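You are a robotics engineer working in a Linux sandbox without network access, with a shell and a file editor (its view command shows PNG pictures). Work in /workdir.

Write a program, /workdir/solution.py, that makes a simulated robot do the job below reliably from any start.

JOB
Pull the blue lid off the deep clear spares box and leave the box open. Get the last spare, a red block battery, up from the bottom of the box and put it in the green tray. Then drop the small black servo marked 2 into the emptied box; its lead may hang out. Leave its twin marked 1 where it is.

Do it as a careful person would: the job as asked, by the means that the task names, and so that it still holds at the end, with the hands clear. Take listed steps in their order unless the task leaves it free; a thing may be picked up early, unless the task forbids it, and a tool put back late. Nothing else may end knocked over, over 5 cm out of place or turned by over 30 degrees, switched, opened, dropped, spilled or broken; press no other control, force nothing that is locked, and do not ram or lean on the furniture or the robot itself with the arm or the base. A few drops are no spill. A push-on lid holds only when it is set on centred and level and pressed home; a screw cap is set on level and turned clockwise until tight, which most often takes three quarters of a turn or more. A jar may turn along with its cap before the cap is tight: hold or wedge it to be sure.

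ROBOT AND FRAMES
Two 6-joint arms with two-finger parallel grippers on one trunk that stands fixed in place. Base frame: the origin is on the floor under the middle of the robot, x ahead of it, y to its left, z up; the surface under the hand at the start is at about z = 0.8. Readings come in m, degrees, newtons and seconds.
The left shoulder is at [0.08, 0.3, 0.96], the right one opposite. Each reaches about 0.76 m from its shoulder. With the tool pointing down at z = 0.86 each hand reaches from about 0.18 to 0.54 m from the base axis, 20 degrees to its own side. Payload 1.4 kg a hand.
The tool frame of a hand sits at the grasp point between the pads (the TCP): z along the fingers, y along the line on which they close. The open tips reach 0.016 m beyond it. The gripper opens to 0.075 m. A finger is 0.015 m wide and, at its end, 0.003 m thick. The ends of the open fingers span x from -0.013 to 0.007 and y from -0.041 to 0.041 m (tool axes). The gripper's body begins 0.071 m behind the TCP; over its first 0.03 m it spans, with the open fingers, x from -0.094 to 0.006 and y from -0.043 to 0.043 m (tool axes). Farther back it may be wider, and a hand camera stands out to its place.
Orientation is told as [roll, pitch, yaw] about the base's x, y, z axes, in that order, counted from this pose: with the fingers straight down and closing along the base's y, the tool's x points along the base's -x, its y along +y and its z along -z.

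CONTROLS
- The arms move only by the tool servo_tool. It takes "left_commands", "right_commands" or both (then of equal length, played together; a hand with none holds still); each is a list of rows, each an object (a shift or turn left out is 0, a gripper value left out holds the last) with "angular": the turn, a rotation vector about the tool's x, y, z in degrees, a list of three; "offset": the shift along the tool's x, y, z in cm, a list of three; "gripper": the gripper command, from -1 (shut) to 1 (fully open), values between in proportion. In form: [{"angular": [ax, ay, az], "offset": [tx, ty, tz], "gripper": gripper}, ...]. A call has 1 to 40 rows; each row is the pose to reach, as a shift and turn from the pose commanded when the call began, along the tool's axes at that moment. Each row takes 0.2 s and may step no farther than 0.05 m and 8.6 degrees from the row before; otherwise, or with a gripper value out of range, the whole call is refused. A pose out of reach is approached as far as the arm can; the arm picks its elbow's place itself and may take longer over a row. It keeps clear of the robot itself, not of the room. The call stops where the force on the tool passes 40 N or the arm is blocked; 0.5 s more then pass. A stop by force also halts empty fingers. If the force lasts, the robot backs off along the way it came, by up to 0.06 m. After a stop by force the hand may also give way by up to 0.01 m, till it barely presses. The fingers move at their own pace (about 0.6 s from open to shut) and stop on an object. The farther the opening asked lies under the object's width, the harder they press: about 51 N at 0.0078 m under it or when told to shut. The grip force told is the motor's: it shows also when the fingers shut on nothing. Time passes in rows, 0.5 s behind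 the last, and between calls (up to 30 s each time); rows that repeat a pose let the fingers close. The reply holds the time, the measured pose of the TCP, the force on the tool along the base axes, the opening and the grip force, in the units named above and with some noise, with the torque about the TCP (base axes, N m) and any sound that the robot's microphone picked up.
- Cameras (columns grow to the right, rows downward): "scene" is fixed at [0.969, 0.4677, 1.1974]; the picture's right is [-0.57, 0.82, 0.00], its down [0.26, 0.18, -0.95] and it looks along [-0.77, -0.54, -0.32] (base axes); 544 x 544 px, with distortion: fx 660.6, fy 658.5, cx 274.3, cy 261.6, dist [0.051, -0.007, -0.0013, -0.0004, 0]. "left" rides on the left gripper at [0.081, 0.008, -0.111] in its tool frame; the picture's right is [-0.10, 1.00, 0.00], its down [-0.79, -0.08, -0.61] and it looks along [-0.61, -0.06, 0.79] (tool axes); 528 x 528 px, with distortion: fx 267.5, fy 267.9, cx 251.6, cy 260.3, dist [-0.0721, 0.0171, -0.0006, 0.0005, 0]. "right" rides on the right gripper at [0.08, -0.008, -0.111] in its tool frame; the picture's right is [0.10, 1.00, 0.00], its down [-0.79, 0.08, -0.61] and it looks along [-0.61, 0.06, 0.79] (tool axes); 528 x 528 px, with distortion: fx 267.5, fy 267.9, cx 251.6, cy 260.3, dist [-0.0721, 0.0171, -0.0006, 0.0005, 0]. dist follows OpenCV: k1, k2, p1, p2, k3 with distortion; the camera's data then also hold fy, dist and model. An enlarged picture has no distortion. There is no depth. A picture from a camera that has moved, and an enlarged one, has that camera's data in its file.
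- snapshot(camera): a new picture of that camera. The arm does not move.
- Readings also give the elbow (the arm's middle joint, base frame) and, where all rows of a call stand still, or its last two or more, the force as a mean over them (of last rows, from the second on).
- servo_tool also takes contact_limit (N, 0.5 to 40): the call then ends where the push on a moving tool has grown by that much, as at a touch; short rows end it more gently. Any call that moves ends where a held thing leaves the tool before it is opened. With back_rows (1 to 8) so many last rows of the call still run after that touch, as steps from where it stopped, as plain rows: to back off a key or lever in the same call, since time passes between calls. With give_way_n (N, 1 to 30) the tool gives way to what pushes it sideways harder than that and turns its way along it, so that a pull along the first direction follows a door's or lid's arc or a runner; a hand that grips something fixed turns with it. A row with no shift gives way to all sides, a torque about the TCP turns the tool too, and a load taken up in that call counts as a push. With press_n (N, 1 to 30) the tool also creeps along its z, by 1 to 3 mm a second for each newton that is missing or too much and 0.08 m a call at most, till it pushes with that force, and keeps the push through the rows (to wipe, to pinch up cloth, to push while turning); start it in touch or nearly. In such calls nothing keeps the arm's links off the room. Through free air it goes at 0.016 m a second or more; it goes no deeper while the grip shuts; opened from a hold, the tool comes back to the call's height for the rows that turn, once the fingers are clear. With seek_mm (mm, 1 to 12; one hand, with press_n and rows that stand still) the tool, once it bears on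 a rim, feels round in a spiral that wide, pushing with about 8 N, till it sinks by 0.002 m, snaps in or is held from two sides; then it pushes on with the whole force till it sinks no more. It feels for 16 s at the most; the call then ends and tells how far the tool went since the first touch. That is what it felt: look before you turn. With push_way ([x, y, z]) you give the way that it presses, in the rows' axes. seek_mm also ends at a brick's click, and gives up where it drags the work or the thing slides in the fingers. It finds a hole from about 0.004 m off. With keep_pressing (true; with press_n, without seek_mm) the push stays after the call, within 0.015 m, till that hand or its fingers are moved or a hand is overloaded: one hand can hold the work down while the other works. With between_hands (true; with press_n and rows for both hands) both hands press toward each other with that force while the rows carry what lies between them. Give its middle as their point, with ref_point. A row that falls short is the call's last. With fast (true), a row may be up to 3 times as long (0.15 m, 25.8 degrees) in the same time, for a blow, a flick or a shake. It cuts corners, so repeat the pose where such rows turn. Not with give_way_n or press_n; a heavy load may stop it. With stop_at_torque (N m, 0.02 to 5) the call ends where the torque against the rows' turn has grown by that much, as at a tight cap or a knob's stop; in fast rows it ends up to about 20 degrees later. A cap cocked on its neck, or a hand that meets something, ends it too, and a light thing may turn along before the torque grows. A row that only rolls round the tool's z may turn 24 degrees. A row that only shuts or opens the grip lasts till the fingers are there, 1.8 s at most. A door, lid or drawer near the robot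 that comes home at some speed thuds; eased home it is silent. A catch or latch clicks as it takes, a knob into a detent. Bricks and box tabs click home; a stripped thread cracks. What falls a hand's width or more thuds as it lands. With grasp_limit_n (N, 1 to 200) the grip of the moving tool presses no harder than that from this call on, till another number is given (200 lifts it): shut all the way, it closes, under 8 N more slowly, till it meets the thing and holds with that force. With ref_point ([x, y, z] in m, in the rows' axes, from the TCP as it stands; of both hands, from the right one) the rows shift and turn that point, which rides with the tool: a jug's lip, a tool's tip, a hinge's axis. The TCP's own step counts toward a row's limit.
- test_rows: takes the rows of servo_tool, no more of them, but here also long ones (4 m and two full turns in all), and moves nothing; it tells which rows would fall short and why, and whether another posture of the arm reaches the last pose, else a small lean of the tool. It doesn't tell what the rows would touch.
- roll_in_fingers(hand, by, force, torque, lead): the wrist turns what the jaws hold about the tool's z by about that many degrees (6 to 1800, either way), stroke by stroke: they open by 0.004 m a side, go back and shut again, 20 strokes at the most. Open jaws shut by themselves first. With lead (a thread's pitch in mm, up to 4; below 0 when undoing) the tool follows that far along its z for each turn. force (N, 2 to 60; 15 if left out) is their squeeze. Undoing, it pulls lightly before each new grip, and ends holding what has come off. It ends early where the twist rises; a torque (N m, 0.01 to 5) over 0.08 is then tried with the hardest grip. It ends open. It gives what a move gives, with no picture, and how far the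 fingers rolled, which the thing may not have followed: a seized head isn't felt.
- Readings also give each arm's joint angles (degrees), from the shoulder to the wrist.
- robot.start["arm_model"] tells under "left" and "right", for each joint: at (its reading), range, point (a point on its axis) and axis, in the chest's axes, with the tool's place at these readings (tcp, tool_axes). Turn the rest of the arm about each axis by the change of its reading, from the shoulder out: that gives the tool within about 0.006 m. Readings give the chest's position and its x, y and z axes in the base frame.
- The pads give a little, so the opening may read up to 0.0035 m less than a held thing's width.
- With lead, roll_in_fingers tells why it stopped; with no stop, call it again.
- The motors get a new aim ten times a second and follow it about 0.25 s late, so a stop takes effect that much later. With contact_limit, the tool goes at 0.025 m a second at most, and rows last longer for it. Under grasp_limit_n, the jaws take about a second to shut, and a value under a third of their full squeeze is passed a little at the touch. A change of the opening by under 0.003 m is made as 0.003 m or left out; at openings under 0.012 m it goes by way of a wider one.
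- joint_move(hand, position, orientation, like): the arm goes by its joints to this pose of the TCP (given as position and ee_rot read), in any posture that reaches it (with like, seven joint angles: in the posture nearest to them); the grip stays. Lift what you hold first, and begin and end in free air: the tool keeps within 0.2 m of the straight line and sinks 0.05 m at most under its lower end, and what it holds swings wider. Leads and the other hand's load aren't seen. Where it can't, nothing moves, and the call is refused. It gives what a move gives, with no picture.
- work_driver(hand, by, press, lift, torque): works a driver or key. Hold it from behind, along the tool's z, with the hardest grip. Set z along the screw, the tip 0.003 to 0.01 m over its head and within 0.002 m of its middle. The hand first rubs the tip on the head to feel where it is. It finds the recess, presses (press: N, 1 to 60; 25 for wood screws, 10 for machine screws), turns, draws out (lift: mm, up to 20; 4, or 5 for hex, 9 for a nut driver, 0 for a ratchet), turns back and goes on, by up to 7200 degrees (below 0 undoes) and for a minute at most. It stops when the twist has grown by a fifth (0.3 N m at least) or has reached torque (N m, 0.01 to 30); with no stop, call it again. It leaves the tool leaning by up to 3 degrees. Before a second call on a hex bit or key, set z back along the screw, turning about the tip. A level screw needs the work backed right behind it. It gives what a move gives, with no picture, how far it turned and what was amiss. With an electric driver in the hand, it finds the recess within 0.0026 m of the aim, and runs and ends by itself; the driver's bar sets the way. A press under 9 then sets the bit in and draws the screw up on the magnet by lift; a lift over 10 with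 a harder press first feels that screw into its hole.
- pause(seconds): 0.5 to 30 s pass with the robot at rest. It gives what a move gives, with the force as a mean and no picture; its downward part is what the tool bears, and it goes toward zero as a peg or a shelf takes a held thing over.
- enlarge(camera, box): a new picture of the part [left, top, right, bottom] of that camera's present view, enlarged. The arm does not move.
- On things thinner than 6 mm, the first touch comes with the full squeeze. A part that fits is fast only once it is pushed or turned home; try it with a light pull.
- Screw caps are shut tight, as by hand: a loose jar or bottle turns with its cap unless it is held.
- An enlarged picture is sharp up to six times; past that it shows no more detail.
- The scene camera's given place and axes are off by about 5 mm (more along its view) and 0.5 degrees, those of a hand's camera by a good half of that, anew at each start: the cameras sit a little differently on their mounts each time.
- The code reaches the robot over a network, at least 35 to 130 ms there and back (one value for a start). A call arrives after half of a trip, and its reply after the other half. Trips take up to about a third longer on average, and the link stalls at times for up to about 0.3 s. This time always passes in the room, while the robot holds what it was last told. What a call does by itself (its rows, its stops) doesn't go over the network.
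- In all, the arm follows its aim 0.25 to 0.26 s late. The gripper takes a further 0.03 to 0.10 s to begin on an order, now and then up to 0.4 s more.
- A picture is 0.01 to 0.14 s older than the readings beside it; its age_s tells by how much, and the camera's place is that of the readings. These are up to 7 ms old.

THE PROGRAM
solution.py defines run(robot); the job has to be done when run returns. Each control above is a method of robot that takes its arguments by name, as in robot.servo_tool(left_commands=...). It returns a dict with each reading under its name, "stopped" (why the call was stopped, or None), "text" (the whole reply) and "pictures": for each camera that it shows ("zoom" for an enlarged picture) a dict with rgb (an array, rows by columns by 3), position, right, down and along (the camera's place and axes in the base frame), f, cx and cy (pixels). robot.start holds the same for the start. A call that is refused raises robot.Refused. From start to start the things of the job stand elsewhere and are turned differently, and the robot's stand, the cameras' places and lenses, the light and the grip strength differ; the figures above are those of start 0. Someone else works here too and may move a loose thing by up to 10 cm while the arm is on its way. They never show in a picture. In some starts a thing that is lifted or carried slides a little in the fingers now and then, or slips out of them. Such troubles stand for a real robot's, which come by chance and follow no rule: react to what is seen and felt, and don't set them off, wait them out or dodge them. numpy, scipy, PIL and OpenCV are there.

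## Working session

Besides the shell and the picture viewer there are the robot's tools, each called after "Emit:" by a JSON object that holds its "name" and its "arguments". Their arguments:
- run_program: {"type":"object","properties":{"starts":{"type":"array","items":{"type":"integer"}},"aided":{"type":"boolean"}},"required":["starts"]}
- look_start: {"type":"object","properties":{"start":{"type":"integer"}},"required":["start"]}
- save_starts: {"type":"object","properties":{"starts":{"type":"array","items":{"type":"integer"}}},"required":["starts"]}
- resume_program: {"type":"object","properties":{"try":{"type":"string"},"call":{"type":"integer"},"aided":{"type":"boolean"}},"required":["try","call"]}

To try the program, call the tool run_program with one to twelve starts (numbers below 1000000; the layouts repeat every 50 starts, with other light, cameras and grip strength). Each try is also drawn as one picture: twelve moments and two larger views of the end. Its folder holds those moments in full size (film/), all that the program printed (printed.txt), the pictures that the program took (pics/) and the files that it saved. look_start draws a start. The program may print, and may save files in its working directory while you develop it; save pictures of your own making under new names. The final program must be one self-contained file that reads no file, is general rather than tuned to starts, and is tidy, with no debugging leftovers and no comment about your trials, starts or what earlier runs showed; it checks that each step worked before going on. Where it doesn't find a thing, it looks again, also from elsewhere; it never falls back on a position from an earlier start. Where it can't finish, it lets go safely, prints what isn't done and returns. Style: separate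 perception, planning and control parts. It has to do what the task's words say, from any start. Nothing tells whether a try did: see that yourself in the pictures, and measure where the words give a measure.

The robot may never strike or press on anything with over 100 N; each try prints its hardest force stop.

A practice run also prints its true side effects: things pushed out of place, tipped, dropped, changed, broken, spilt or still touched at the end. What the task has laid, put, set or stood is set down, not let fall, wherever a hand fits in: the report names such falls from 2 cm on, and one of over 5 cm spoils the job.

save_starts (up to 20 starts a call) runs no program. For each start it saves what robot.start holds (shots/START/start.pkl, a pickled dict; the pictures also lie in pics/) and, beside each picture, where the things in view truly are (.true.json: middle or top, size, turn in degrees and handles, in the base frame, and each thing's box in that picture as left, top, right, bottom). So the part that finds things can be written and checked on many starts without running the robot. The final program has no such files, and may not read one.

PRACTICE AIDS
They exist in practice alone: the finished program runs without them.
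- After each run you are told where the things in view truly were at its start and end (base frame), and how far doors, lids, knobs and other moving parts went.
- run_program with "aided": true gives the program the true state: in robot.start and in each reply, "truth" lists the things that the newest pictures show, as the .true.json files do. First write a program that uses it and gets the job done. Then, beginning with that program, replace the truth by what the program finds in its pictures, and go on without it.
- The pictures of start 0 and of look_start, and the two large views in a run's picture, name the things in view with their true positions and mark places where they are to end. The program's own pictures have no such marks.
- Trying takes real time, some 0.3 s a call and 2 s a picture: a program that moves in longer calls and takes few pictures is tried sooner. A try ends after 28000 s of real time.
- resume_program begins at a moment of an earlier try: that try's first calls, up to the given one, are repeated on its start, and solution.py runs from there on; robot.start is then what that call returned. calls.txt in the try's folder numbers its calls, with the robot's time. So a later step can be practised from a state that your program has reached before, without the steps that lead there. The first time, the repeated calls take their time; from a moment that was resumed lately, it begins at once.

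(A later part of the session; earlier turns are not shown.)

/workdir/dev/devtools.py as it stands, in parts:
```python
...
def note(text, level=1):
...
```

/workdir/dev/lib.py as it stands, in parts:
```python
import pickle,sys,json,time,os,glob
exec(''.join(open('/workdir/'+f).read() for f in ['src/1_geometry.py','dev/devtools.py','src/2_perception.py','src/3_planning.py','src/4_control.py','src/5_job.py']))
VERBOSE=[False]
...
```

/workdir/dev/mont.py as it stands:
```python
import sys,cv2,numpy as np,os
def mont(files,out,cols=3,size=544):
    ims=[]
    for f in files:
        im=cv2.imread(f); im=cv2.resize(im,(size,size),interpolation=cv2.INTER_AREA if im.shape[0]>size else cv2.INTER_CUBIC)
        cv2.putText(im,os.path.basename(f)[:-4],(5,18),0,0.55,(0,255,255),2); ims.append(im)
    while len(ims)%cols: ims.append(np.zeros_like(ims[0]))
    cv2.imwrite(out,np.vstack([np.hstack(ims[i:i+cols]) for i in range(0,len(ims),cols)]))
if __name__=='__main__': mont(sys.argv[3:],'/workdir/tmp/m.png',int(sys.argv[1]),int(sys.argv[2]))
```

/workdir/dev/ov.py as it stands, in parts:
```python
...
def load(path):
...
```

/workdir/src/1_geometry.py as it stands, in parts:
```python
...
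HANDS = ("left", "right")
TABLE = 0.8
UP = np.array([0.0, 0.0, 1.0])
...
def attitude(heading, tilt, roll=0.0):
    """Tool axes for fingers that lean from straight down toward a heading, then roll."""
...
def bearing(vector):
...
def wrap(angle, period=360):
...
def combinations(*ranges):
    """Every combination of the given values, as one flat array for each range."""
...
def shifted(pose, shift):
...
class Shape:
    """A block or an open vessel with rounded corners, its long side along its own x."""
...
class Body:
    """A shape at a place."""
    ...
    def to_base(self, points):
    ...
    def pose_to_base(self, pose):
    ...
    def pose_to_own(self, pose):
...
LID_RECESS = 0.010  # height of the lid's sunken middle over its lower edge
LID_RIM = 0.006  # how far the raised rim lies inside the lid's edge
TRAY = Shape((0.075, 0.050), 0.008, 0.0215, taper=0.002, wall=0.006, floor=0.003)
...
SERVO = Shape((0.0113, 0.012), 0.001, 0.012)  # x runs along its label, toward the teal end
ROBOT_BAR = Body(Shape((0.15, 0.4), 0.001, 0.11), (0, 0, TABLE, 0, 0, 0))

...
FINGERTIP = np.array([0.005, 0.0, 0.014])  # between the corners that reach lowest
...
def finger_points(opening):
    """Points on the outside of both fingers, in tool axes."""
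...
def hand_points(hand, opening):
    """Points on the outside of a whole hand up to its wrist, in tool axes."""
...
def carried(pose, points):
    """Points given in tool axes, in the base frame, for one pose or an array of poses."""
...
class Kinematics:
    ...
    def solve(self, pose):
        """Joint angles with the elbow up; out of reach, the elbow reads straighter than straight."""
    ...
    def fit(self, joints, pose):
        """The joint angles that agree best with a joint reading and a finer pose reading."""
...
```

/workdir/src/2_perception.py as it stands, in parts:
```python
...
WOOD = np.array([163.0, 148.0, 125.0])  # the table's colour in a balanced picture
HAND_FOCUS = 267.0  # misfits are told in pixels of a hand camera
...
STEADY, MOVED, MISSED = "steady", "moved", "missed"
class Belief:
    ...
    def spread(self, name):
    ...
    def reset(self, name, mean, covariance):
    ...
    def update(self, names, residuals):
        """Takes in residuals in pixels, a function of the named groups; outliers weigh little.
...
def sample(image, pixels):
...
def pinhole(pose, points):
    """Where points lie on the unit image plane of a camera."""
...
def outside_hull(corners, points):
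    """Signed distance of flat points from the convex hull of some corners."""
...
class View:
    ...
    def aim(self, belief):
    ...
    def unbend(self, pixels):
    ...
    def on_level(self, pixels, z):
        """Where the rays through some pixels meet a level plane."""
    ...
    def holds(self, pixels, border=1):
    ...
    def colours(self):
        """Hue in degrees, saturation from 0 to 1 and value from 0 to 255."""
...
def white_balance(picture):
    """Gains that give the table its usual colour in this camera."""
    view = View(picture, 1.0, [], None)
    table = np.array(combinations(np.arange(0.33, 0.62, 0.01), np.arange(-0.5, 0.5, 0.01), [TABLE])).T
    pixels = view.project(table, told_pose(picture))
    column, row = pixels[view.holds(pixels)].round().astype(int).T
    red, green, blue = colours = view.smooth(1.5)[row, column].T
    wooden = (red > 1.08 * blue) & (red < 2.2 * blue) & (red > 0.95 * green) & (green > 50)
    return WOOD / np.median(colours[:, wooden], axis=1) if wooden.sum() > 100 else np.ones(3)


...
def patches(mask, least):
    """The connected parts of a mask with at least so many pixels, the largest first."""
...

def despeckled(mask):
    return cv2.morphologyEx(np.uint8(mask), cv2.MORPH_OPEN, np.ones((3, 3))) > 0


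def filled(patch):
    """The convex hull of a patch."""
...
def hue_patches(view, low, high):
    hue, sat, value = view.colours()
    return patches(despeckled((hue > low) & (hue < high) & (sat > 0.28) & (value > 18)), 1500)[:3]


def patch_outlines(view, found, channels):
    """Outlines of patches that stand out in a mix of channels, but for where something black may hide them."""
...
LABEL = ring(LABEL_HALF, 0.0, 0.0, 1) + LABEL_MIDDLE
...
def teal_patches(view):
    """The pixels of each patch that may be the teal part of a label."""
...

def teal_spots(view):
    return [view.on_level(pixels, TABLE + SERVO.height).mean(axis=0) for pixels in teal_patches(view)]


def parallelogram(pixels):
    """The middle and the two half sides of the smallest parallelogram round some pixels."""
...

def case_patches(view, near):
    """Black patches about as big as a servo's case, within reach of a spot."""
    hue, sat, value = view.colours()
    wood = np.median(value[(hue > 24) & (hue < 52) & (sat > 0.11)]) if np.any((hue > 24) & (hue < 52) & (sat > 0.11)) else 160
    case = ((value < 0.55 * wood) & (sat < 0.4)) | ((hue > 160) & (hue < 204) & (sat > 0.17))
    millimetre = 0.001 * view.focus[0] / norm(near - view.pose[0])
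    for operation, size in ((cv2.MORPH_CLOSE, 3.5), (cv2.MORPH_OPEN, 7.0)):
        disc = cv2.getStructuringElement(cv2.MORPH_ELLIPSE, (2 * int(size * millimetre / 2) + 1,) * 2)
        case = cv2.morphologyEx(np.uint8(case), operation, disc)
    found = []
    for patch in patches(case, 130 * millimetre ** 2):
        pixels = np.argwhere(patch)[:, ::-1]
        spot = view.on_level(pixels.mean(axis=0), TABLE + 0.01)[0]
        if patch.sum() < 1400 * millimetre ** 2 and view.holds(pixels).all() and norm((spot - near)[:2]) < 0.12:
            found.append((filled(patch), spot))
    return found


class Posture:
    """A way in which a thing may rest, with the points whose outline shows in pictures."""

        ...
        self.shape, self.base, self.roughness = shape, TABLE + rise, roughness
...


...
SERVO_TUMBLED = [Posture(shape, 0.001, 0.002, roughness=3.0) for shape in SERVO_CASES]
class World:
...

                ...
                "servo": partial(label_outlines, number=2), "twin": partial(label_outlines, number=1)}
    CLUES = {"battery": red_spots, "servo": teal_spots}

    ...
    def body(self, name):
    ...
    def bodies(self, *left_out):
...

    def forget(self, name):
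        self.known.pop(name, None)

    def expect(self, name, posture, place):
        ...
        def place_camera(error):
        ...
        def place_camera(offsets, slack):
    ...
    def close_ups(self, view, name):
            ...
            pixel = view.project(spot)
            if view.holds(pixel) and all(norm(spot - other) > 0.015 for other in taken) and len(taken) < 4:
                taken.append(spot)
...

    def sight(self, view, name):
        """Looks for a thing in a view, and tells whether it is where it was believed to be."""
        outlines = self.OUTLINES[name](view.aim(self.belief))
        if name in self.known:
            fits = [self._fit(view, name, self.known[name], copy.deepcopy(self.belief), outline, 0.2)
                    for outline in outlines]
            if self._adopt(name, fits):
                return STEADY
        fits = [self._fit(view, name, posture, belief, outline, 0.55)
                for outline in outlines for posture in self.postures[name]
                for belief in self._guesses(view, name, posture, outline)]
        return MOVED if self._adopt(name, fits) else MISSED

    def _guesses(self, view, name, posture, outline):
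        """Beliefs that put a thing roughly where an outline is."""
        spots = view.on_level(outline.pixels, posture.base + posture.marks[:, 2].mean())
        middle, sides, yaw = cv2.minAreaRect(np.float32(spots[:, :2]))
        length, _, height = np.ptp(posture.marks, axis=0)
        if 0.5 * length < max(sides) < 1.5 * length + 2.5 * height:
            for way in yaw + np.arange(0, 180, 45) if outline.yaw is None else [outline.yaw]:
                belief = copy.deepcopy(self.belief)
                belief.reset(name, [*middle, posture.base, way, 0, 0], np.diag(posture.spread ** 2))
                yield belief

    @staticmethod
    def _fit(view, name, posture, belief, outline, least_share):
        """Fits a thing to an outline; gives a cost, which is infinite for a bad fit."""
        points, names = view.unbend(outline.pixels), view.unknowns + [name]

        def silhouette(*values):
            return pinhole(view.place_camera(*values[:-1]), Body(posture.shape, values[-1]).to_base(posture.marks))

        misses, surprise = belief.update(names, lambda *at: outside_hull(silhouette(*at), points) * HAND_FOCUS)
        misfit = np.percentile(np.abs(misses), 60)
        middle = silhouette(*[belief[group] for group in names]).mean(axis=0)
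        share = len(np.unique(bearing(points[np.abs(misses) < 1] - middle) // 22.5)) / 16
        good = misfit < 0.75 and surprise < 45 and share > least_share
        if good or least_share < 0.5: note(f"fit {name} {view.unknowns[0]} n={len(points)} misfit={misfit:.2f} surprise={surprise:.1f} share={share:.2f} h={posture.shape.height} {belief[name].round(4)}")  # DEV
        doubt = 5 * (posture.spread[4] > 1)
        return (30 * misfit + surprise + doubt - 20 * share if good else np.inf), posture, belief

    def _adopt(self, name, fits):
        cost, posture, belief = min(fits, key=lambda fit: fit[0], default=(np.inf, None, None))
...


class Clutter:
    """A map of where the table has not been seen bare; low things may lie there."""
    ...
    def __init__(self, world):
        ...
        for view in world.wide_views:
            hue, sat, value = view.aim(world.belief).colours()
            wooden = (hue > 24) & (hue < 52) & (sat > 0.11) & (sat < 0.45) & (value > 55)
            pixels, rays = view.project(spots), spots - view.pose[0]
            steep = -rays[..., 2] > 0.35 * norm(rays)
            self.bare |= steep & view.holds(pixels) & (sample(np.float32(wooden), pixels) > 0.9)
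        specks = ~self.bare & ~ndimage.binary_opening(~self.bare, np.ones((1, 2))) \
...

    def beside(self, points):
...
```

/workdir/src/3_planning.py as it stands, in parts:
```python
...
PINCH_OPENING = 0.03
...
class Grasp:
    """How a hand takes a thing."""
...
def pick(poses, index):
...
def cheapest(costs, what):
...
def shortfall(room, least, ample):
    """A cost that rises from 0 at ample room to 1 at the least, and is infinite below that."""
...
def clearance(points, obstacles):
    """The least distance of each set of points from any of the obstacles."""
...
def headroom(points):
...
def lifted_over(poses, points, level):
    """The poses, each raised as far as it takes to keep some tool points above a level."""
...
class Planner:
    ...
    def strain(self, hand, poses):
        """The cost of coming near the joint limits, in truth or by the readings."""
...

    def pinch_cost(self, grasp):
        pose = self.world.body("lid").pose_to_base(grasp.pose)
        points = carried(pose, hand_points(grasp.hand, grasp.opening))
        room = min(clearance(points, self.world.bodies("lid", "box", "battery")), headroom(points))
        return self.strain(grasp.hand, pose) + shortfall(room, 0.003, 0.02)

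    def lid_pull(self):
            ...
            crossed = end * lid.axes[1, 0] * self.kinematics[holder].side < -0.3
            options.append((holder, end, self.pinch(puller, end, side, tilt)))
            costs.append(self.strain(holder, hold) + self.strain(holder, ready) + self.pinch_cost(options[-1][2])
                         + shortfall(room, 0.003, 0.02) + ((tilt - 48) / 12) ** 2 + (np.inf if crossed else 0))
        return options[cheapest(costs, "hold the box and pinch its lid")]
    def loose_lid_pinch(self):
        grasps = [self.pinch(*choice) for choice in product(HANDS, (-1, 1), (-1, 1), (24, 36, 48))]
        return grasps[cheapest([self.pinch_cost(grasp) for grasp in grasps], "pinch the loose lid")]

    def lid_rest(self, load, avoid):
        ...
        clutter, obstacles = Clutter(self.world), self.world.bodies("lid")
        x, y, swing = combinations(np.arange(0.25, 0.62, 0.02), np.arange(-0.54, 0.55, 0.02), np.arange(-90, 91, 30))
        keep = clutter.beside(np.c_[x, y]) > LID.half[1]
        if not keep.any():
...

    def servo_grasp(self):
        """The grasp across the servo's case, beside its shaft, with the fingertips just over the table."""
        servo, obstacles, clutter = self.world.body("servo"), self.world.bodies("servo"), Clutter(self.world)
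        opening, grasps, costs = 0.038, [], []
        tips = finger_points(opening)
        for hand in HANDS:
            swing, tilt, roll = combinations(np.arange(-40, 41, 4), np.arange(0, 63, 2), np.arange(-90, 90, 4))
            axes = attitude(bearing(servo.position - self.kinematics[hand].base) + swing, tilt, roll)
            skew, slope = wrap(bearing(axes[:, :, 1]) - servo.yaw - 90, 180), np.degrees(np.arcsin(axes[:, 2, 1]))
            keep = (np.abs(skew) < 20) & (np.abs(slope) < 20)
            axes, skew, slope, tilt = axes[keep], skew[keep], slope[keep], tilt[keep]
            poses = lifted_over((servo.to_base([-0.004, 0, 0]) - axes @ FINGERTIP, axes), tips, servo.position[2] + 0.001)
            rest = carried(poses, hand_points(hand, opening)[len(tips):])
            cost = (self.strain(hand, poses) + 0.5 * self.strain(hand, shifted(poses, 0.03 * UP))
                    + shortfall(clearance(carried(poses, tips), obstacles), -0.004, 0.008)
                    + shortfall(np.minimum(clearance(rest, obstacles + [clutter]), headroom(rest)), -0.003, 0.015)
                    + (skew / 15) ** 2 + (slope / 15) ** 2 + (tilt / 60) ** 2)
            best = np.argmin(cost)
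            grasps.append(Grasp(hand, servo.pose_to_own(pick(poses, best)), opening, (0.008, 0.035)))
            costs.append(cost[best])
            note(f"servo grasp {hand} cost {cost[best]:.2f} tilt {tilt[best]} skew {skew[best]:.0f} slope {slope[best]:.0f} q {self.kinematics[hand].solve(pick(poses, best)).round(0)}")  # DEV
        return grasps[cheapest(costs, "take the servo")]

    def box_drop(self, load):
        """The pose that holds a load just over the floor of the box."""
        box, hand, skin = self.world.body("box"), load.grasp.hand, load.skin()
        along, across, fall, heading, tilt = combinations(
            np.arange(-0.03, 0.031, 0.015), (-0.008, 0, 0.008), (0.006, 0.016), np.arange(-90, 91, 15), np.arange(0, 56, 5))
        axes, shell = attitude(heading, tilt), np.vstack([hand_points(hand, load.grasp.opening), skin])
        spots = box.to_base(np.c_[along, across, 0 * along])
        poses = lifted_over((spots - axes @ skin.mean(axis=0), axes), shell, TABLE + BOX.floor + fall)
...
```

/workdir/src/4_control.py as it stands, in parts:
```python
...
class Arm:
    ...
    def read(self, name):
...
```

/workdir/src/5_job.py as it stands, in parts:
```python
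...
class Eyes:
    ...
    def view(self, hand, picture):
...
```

View /workdir/tmp/m.png

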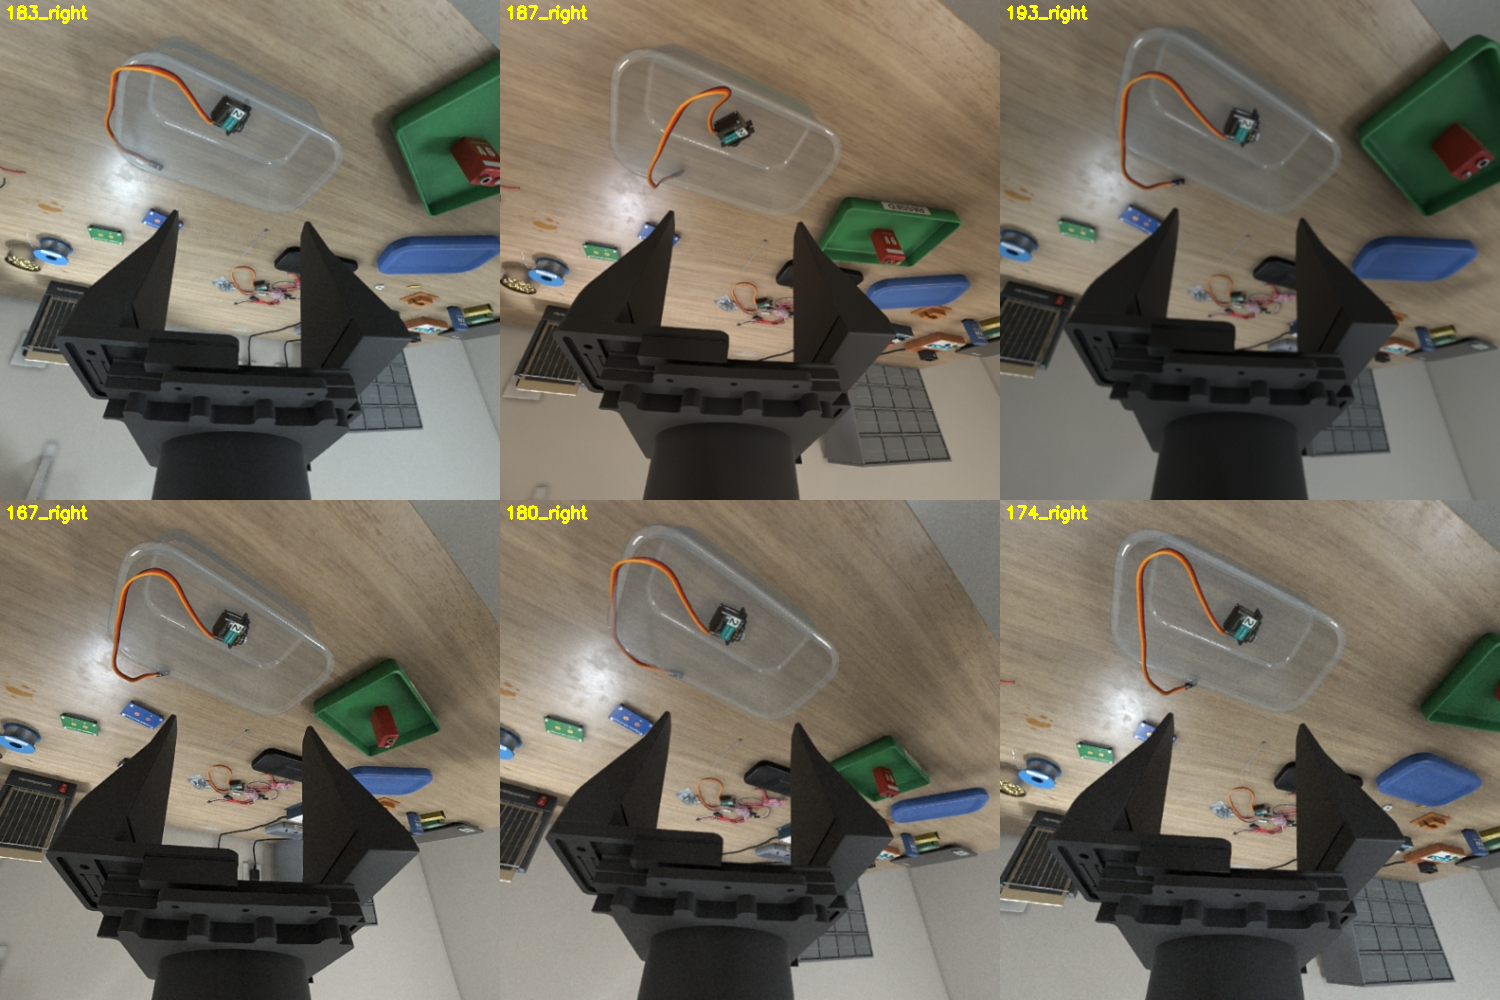

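```bash
cd /workdir && python3 - <<'E'
import json,glob,collections
T=collections.OrderedDict()
for f in glob.glob('shots/*/pics/000_*.true.json'):
    for t in json.load(open(f))['things']:
        T.setdefault(t['name'],t)
for n,t in T.items(): print(n,t.get('centre'),t.get('size'))
E
for r in runs/02[46]_*; do echo $r $(grep -c -i 'pop' $r/log.txt) $(grep -i 'heard' $r/log.txt | sed 's/.*heard/heard/' | cut -c1-60 | tr '\n' '|'); done
```

```text
spares box [0.38, -0.15, 0.83] [0.162, 0.09, 0.061]
block battery [0.38, -0.18, 0.828] [0.026, 0.018, 0.048]
passed parts tray None [0.136, 0.086]
number two micro servo [0.635, 0.048, 0.806] [0.032, 0.012, 0.028]
lid [0.38, -0.15, 0.859] [0.17, 0.098, 0.017]
brass standoff [0.547, 0.333, 0.802] [0.026, 0.005, 0.005]
wire offcut [0.55, -0.361, 0.801] [0.034, 0.01, 0.003]
small nylon gear [0.58, 0.27, 0.804] [0.018, 0.018, 0.008]
splitter board [0.565, -0.175, 0.804] [0.05, 0.034, 0.008]
servo holder [0.585, 0.41, 0.808] [0.068, 0.052, 0.016]
power bank [0.561, 0.087, 0.807] [0.14, 0.068, 0.014]
big speed controller [0.635, 0.129, 0.805] [0.037, 0.03, 0.009]
battery pack [0.585, 0.55, 0.829] [0.031, 0.015, 0.058]
cable tie [0.616, -0.085, 0.802] [0.004, 0.1, 0.003]
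capacitor wire [0.686, 0.056, 0.803] None
motor wire [0.671, 0.089, 0.803] None
servo lead [0.617, -0.063, 0.803] None
soldering iron [0.673, -0.48, 0.84] [0.017, 0.196, 0.017]
sweep button [0.766, 0.315, 0.83] None
battery lead [0.674, 0.177, 0.802] None
number two servo shaft [0.75, 0.107, 0.806] None
runs/024_start0 1 heard: pop']|
runs/024_start1 1 heard: pop']|
runs/024_start2 1 heard: pop']|
runs/026_start11 1 heard: pop']|
runs/026_start13 1 heard: pop']|
runs/026_start19 1 heard: pop']|
runs/026_start2 1 heard: pop']|
runs/026_start33 1 heard: pop']|
runs/026_start4 1 heard: pop']|
runs/026_start6 1 heard: pop']|
runs/026_start8 1 heard: pop']|
```

```bash
cd /workdir && cat runs/026_start2/printed.txt; python3 dev/mont.py 3 528 runs/026_start2/pics/011_left.png runs/026_start2/pics/012_zoom.png runs/026_start2/pics/157_zoom.png; grep -n -i -B3 -A3 'pop' runs/026_start2/log.txt | cut -c1-170
```

```text
The job is done.
88-81.1 l [ 0.4431 -0.1495  0.8878] F=[-3.8, 3.2, -3.6] op=0.0106 gf=57.8 q=[ 43.  52.  58.  33.  55. -38.]  
89-82.1 l [ 0.4428 -0.1482  0.8896] F=[-4.0, 3.1, -4.2] op=0.0106 gf=57.7 q=[ 43.  52.  58.  34.  56. -38.]  
90-83.1 l [ 0.4423 -0.1478  0.8917] F=[-1.0, 0.1, -3.9] op=0.0106 gf=57.8 q=[ 43.  52.  56.  35.  56. -38.]  
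91:84.0 l [ 0.4433 -0.148   0.8966] F=[-1.2, 0.4, -2.6] op=0.0106 gf=58.0 q=[ 43.  52.  55.  36.  56. -38.]  ['heard: pop']
92-85.6 l [ 0.4423 -0.1467  0.9159] F=[-0.6, 0.7, -3.1] op=0.0106 gf=58.0 q=[ 43.  52.  51.  41.  56. -38.]  
93-lid rest [0.5152 0.2143 0.8259]
94-90.4 l [0.5118 0.2161 0.8524] F=[2.0, -0.2, -1.3] op=0.0106 gf=58.5 q=[  1.  29. 105.  17.  49. -51.]  
```

View /workdir/tmp/m.png

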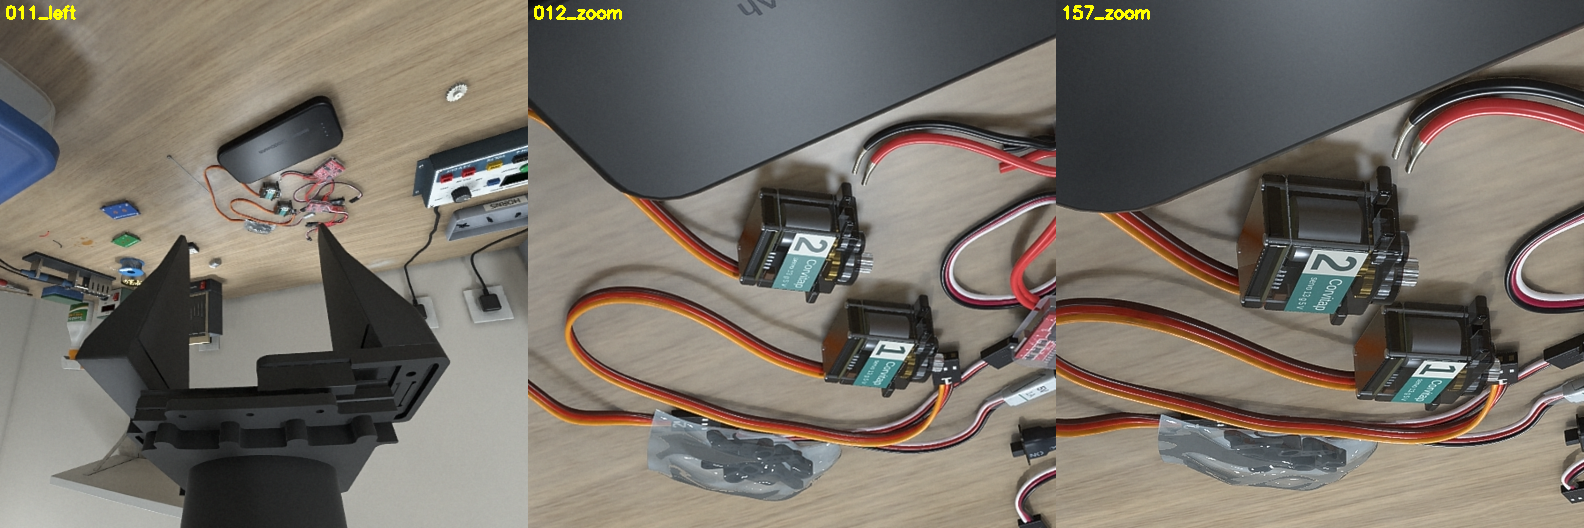

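```bash
cd /workdir && python3 - <<'E'
import re
def sub(path, old, new, count=1):
    s=open(path).read(); assert s.count(old)>=1, (path, old); 
    assert count!=1 or s.count(old)==1, ('many', old)
    open(path,'w').write(s.replace(old,new))
G,P,L,C,J=['src/'+f for f in ('1_geometry.py','2_perception.py','3_planning.py','4_control.py','5_job.py')]
sub(G,'''ROBOT_BAR =''','''SERVO_CASES = [Shape((0.013, 0.0113), 0.003, 0.012),  # its rough bulk: flat, on edge and on end
               Shape((0.013, 0.006), 0.003, 0.0225), Shape((0.0113, 0.006), 0.003, 0.026)]
ROBOT_BAR =''')
s=open(P).read()
a=s.index('def case_patches(view, near):'); b=s.index('class Posture:')
s=s[:a]+'''def case_patches(view):
    """Black patches about as big as a servo's case, each with its spot on the table."""
    hue, sat, value = view.colours()
    dark = 0.55 * np.median(np.r_[value[wooden(hue, sat, value)], WOOD[0]])
    case = ((value < dark) & (sat < 0.4)) | teal(hue, sat, value)
    metre = view.focus[0] / (1.15 * (view.pose[0][2] - TABLE))
    for operation, radius in ((cv2.MORPH_CLOSE, 0.0018), (cv2.MORPH_OPEN, 0.0035)):
        disc = cv2.getStructuringElement(cv2.MORPH_ELLIPSE, (2 * int(radius * metre) + 1,) * 2)
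        case = cv2.morphologyEx(np.uint8(case), operation, disc)
    found = []
    for patch in patches(case, 40):
        pixels = np.argwhere(patch)[:, ::-1]
        spots = view.on_level(pixels, TABLE + 0.01)
        sides = cv2.minAreaRect(np.float32(spots[:, :2]))[1]
        if 0.01 < min(sides) and 0.017 < max(sides) < 0.055 and view.holds(pixels).all():
            found.append((filled(patch), spots.mean(axis=0)))
    return found


def servo_spots(view):
    labels = [view.on_level(pixels, TABLE + SERVO.height).mean(axis=0) for pixels in teal_patches(view)]
    return labels + [spot for _, spot in case_patches(view)]


'''+s[b:]
open(P,'w').write(s)
sub(P,'''def teal_spots(view):
    return [view.on_level(pixels, TABLE + SERVO.height).mean(axis=0) for pixels in teal_patches(view)]


''','')
sub(P,'''    hue, sat, value = view.colours()
    mask = cv2.morphologyEx(np.uint8((hue > 160) & (hue < 204) & (sat > 0.17) & (value > 35)),
                            cv2.MORPH_CLOSE, np.ones((3, 3)))
''','''    mask = cv2.morphologyEx(np.uint8(teal(*view.colours())), cv2.MORPH_CLOSE, np.ones((3, 3)))
''')
sub(P,'''def despeckled(mask):''','''def wooden(hue, sat, value):
    return (hue > 24) & (hue < 52) & (sat > 0.11) & (sat < 0.45) & (value > 55)


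def teal(hue, sat, value):
    return (hue > 160) & (hue < 204) & (sat > 0.17) & (value > 35)


def despeckled(mask):''')
sub(P,'''    wooden = (red > 1.08 * blue) & (red < 2.2 * blue) & (red > 0.95 * green) & (green > 50)
    return WOOD / np.median(colours[:, wooden], axis=1) if wooden.sum() > 100 else np.ones(3)''',
'''    brown = (red > 1.08 * blue) & (red < 2.2 * blue) & (red > 0.95 * green) & (green > 50)
    return WOOD / np.median(colours[:, brown], axis=1) if brown.sum() > 100 else np.ones(3)''')
sub(P,'''            hue, sat, value = view.aim(world.belief).colours()
            wooden = (hue > 24) & (hue < 52) & (sat > 0.11) & (sat < 0.45) & (value > 55)
''','''            wood = np.float32(wooden(*view.aim(world.belief).colours()))
''')
sub(P,'(sample(np.float32(wooden), pixels) > 0.9)','(sample(wood, pixels) > 0.9)')
sub(P,'"servo": teal_spots}','"servo": servo_spots}')
sub(P,'''    def forget(self, name):
        self.known.pop(name, None)
''','''    def lose(self, name, spot):
        """Gives up a thing's place; it is to be looked for below a spot."""
        self.known.pop(name, None)
        self.hints[name] = np.array([*spot[:2], TABLE + 0.02])
''')
s=open(P).read()
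a=s.index('    def sight(self, view, name):'); b=s.index('    def _adopt(')
s=s[:a]+'''    def sight(self, view, name):
        """Looks for a thing in a view, and tells whether it is where it was believed to be."""
        outcome = self._match(view, name, self.OUTLINES[name](view.aim(self.belief)), self.postures[name])
        if outcome == MISSED and name == "servo" and self._servo_may_hide_its_label():
            outcome = self._match(view, name, self._stray_cases(view), SERVO_TUMBLED)
        return outcome

    def _servo_may_hide_its_label(self):
        return "servo" in self.hints and self.known.get("servo") in [None, *SERVO_TUMBLED]

    def _stray_cases(self, view):
        """Outlines of black cases that lie where there was none before."""
        clutter, tray = Clutter(self), self.body("tray")
        strays = [patch for patch, spot in case_patches(view) if clutter.beside(spot[None]) > 0 or tray.beside(spot) < 0]
        return patch_outlines(view, strays, (0, -1, 0))

    def _match(self, view, name, outlines, postures):
        if self.known.get(name) in postures:
            fits = [self._fit(view, name, self.known[name], copy.deepcopy(self.belief), outline, 0.2)
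                    for outline in outlines]
            if self._adopt(name, fits):
                return STEADY
        fits = [self._fit(view, name, posture, belief, outline, 0.55)
                for outline in outlines for posture in postures
                for belief in self._guesses(view, name, posture, outline)]
        return MOVED if self._adopt(name, fits) else MISSED

    def _guesses(self, view, name, posture, outline):
        """Beliefs that put a thing roughly where an outline is."""
        spots = view.on_level(outline.pixels, posture.base + posture.marks[:, 2].mean())
        middle, sides, yaw = cv2.minAreaRect(np.float32(spots[:, :2]))
        length, _, height = np.ptp(posture.marks, axis=0)
        if 0.5 * length < max(sides) < 1.5 * length + 2.5 * height:
            ways = yaw + np.arange(0, 180, 45) if outline.yaw is None else np.array([outline.yaw])
            if name in self.known and posture.marks is not LABEL:
                ways = self.body(name).yaw + wrap(ways - self.body(name).yaw, 180)
            for way in ways:
                belief = copy.deepcopy(self.belief)
                belief.reset(name, [*middle, posture.base, way, 0, 0], np.diag(posture.spread ** 2))
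                yield belief

    @staticmethod
    def _fit(view, name, posture, belief, outline, least_share):
        """Fits a thing to an outline; gives a cost, which is infinite for a bad fit."""
        points, names = view.unbend(outline.pixels), view.unknowns + [name]
        scale = HAND_FOCUS / posture.roughness

        def silhouette(*values):
            return pinhole(view.place_camera(*values[:-1]), Body(posture.shape, values[-1]).to_base(posture.marks))

        misses, surprise = belief.update(names, lambda *at: outside_hull(silhouette(*at), points) * scale)
        misfit = np.percentile(np.abs(misses), 60)
        middle = silhouette(*[belief[group] for group in names]).mean(axis=0)
        share = len(np.unique(bearing(points[np.abs(misses) < 1] - middle) // 22.5)) / 16
        good = misfit < 0.75 and surprise < 45 and share > least_share
        if good or least_share < 0.5: note(f"fit {name} {view.unknowns[0]} n={len(points)} misfit={misfit:.2f} surprise={surprise:.1f} share={share:.2f} h={posture.shape.height} {belief[name].round(4)}")  # DEV
        doubt = 5 * (posture.spread[4] > 1)
        return (30 * misfit + surprise + doubt - 20 * share if good else np.inf), posture, belief

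'''+s[b:]
open(P,'w').write(s)
sub(P,'len(taken) < 4','len(taken) < 5')

# planning
s=open(L).read()
a=s.index('    @staticmethod\n    def pinch('); b=s.index('    def pinch_cost(')
s=s[:a]+'''    @staticmethod
    def pinch(hand, spot, heading, tilt):
        """The grasp whose fingers stand on the lid, astride its rim at a spot."""
        axes = attitude(heading, tilt)
        depth = -(finger_points(0) @ axes.T)[:, 2].min()
        return Grasp(hand, (np.array([*spot, LID_RECESS + depth]), axes), PINCH_OPENING, (0.007, 0.016))

'''+s[b:]
open(L,'w').write(s)
sub(L,'''            options.append((holder, end, self.pinch(puller, end, side, tilt)))
            costs.append(self.strain(holder, hold) + self.strain(holder, ready) + self.pinch_cost(options[-1][2])
                         + shortfall(room, 0.003, 0.02) + ((tilt - 48) / 12) ** 2 + (np.inf if crossed else 0))''',
'''            pinch = self.pinch(puller, (end * 0.005, side * LID_RIM[1]), 90 - 90 * end, tilt)
            options.append((holder, end, pinch))
            costs.append(self.strain(holder, hold) + self.strain(holder, ready) + self.pinch_cost(pinch, others)
                         + shortfall(room, 0.003, 0.02) + ((tilt - 48) / 12) ** 2 + (np.inf if crossed else 0))''')
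sub(L,'''    def pinch_cost(self, grasp):
        pose = self.world.body("lid").pose_to_base(grasp.pose)
        points = carried(pose, hand_points(grasp.hand, grasp.opening))
        room = min(clearance(points, self.world.bodies("lid", "box", "battery")), headroom(points))
        return self.strain(grasp.hand, pose) + shortfall(room, 0.003, 0.02)
''','''    def pinch_cost(self, grasp, obstacles):
        pose = self.world.body("lid").pose_to_base(grasp.pose)
        points = carried(pose, hand_points(grasp.hand, grasp.opening))
        room = min(clearance(points, obstacles), headroom(points))
        return self.strain(grasp.hand, pose) + self.strain(grasp.hand, shifted(pose, 0.03 * UP)) + shortfall(room, 0.002, 0.02)
''')
sub(L,'''        grasps = [self.pinch(*choice) for choice in product(HANDS, (-1, 1), (-1, 1), (24, 36, 48))]
        return grasps[cheapest([self.pinch_cost(grasp) for grasp in grasps], "pinch the loose lid")]
''','''        """The pinch, anywhere round the rim, that lifts a lid which rests loose."""
        obstacles, grasps, costs = self.world.bodies("lid"), [], []
        sides = [((x, y), 0) for x in (-0.035, 0, 0.035) for y in (-LID_RIM[1], LID_RIM[1])]
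        ends = [((x, 0), 90) for x in (-LID_RIM[0], LID_RIM[0])]
        for hand, (spot, along), way, tilt in product(HANDS, sides + ends, (0, 180), range(-12, 61, 12)):
            grasps.append(self.pinch(hand, spot, along + way, tilt))
            costs.append(self.pinch_cost(grasps[-1], obstacles) + ((tilt - 40) / 40) ** 2 + 8 * abs(spot[0]))
        note(f"loose pinch costs {np.sort(costs)[:4]} {grasps[np.argmin(costs)]}")  # DEV
        return grasps[cheapest(costs, "pinch the loose lid")]
''')
sub(L,'np.arange(-90, 91, 30))\n        keep = clutter','np.arange(-180, 180, 30))\n        keep = clutter')
sub(G,'''LID_RIM = 0.006  # how far the raised rim lies inside the lid's edge''','''LID_RIM = (0.079, 0.043)  # half length and half width of the raised rim round that middle''')
s=open(L).read()
a=s.index('    def servo_grasp(self):'); b=s.index('    def box_drop(')
s=s[:a]+'''    def servo_grasp(self):
        """The grasp across the servo's case; it is narrow where the fingers can keep beside the shaft."""
        servo, obstacles, clutter = self.world.body("servo"), self.world.bodies("servo"), Clutter(self.world)
        labelled, level = servo.shape is SERVO, servo.position[2] + max(0.001, servo.shape.height - 0.014)
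        grasps, costs = [], []
        for hand, narrow in product(HANDS, (True, False) if labelled else (False,)):
            opening, spot = (0.038, servo.to_base([-0.004, 0, 0])) if narrow else (0.048, servo.position)
            swing, tilt, roll = combinations(np.arange(-40, 41, 4), np.arange(0, 63, 2), np.arange(-180, 180, 4))
            axes = attitude(bearing(servo.position - self.kinematics[hand].base) + swing, tilt, roll)
            skew = wrap(bearing(axes[:, :, 1]) - servo.yaw - 90, 180 if labelled else 90)
            slope = np.degrees(np.arcsin(axes[:, 2, 1]))
            keep = (np.abs(skew) < 20) & (np.abs(slope) < 20) & (np.abs(roll) < 110)
            if narrow:
                keep &= axes[:, :, 1] @ servo.axes[:, 1] > 0
            if not keep.any():
                continue
            axes, skew, slope, tilt, tips = axes[keep], skew[keep], slope[keep], tilt[keep], finger_points(opening)
            poses = lifted_over((spot - axes @ FINGERTIP, axes), tips, level)
            rest = carried(poses, hand_points(hand, opening)[len(tips):])
            cost = (self.strain(hand, poses) + 0.5 * self.strain(hand, shifted(poses, 0.03 * UP))
                    + shortfall(clearance(carried(poses, tips), obstacles), -0.004, 0.008)
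                    + shortfall(np.minimum(clearance(rest, obstacles + [clutter]), headroom(rest)), -0.003, 0.015)
                    + (skew / 15) ** 2 + (slope / 15) ** 2 + (tilt / 60) ** 2 + 100 * opening)
            best = np.argmin(cost)
            grasps.append(Grasp(hand, servo.pose_to_own(pick(poses, best)), opening, (0.008, 0.035)))
            costs.append(cost[best])
            note(f"servo grasp {hand} {opening} cost {cost[best]:.2f} tilt {tilt[best]} skew {skew[best]:.0f} slope {slope[best]:.0f} q {self.kinematics[hand].solve(pick(poses, best)).round(0)}")  # DEV
        return grasps[cheapest(costs, "take the servo")]

'''+s[b:]
open(L,'w').write(s)
E
cat dev/t8.py; cat dev/t10.py
```

```text
exec(open('/workdir/dev/lib.py').read())
def truth_world(s,rng=None):
    S,T,W=start(s); P=Planner(W)
    views=[W.scene_view(S['pictures']['scene'])]; W.wide_views+=views
    def put(n,po,c,yaw): W.expect(n,po,[c[0],c[1],0,yaw,0,0])
    b=T.get('spares box') or T['lid']; c=np.array(b['centre'])
    put('box',BOX_STANDING,c,-90); put('battery',W.postures['battery'][0],c+[0,-.03,0],-90)
    if 'passed parts tray' in T: put('tray',W.postures['tray'][0],T['passed parts tray']['centre'],T['passed parts tray']['yaw'])
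    put('servo',SERVO_LYING,c+[.255,.198,0],-39); put('twin',SERVO_LYING,c+[.307,.2,0],-39)
    for h in('left','right'): W.belief.reset(h,[0,2.5,-3,3,0,0],np.eye(6)*.3)
    return S,T,W,P
class Clutter(Clutter):
    def __init__(self,world):
        cells=np.moveaxis(np.indices(self.CELLS),0,-1)*self.CELL+self.CORNER
        bank=Body(Shape((.07,.034),.01,.014),[*(world.body('box').position+[.181,.237,0]),-84,0,0])
        self.room=bank.beside(np.insert(cells,2,TABLE,axis=-1))
if __name__=='__main__':
  for s in map(int,sys.argv[1:]) if len(sys.argv)>1 else range(50):
    S,T,W,P=truth_world(s); LOG.clear(); t=time.time()
    try:
        g=P.battery_grasp(); b=W.body('battery'); p=b.pose_to_base(g.pose); z=p[1][:,2]
        out=f"{g.hand[0]} tilt {np.degrees(np.arccos(-z[2])):.0f} hd {bearing(-p[1][:,0]):.0f} op {g.opening:.3f} {LOG[-1][14:20]}"
        W.forget('battery'); t1=time.time()-t
        g=P.servo_grasp(); out+=' | '+[l for l in LOG if 'servo grasp '+g.hand in l][0][12:]
        sv=W.body('servo'); p=sv.pose_to_base(g.pose); skin=(sv.to_base(SERVO.skin())-p[0])@p[1]; W.forget('servo')
        P.box_drop(Load("servo",sv,g)); out+=' | '+LOG[-1][9:]
    except (Setback,KeyError) as e: out=repr(e)
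    print(s,out,f'{t1:.1f} {time.time()-t:.1f}s')
exec(open('/workdir/dev/lib.py').read())
# battery outlines on all enlargements; fit with free pose from told camera
import itertools
ims=[]; res=[]
for run in sys.argv[1:]:
    R=replies(run); S=R[0][2]; W=World(S,{h:Kinematics(S,h) for h in HANDS}); last=S; k=0
    for name,args,r in R:
        if 'left_position' in r: last=r
        if name=='enlarge':
            p=r['pictures']['zoom']; h=args['camera']; v=W.hand_view(p,h,np.array(last[h+'_joint angles'])[JOINTS])
            O=battery_outlines(v)
            if not O or teal_patches(v) and label_outlines(v,2): continue
            W2=copy.deepcopy(W); LOG.clear(); out=W2.sight(v,'battery'); k+=1
            if k>7: break
            m=min([float(l.split('misfit=')[1][:4]) for l in LOG if 'misfit' in l],default=9)
            res.append(f"{m:.2f}{'' if out==MISSED or W2.known['battery'].shape.height>.04 else '!'}")
            if m>.45:
                im=v.rgb.copy()
                for o in O:
                    for u in o.pixels: cv2.circle(im,tuple(np.int32(u)),2,(0,255,0),-1)
                ims.append(cv2.resize(im,(300,300),interpolation=cv2.INTER_AREA))
    print(run,' '.join(res)); res=[]
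if ims: save('/workdir/tmp/m.png',ims[:10],5)
```

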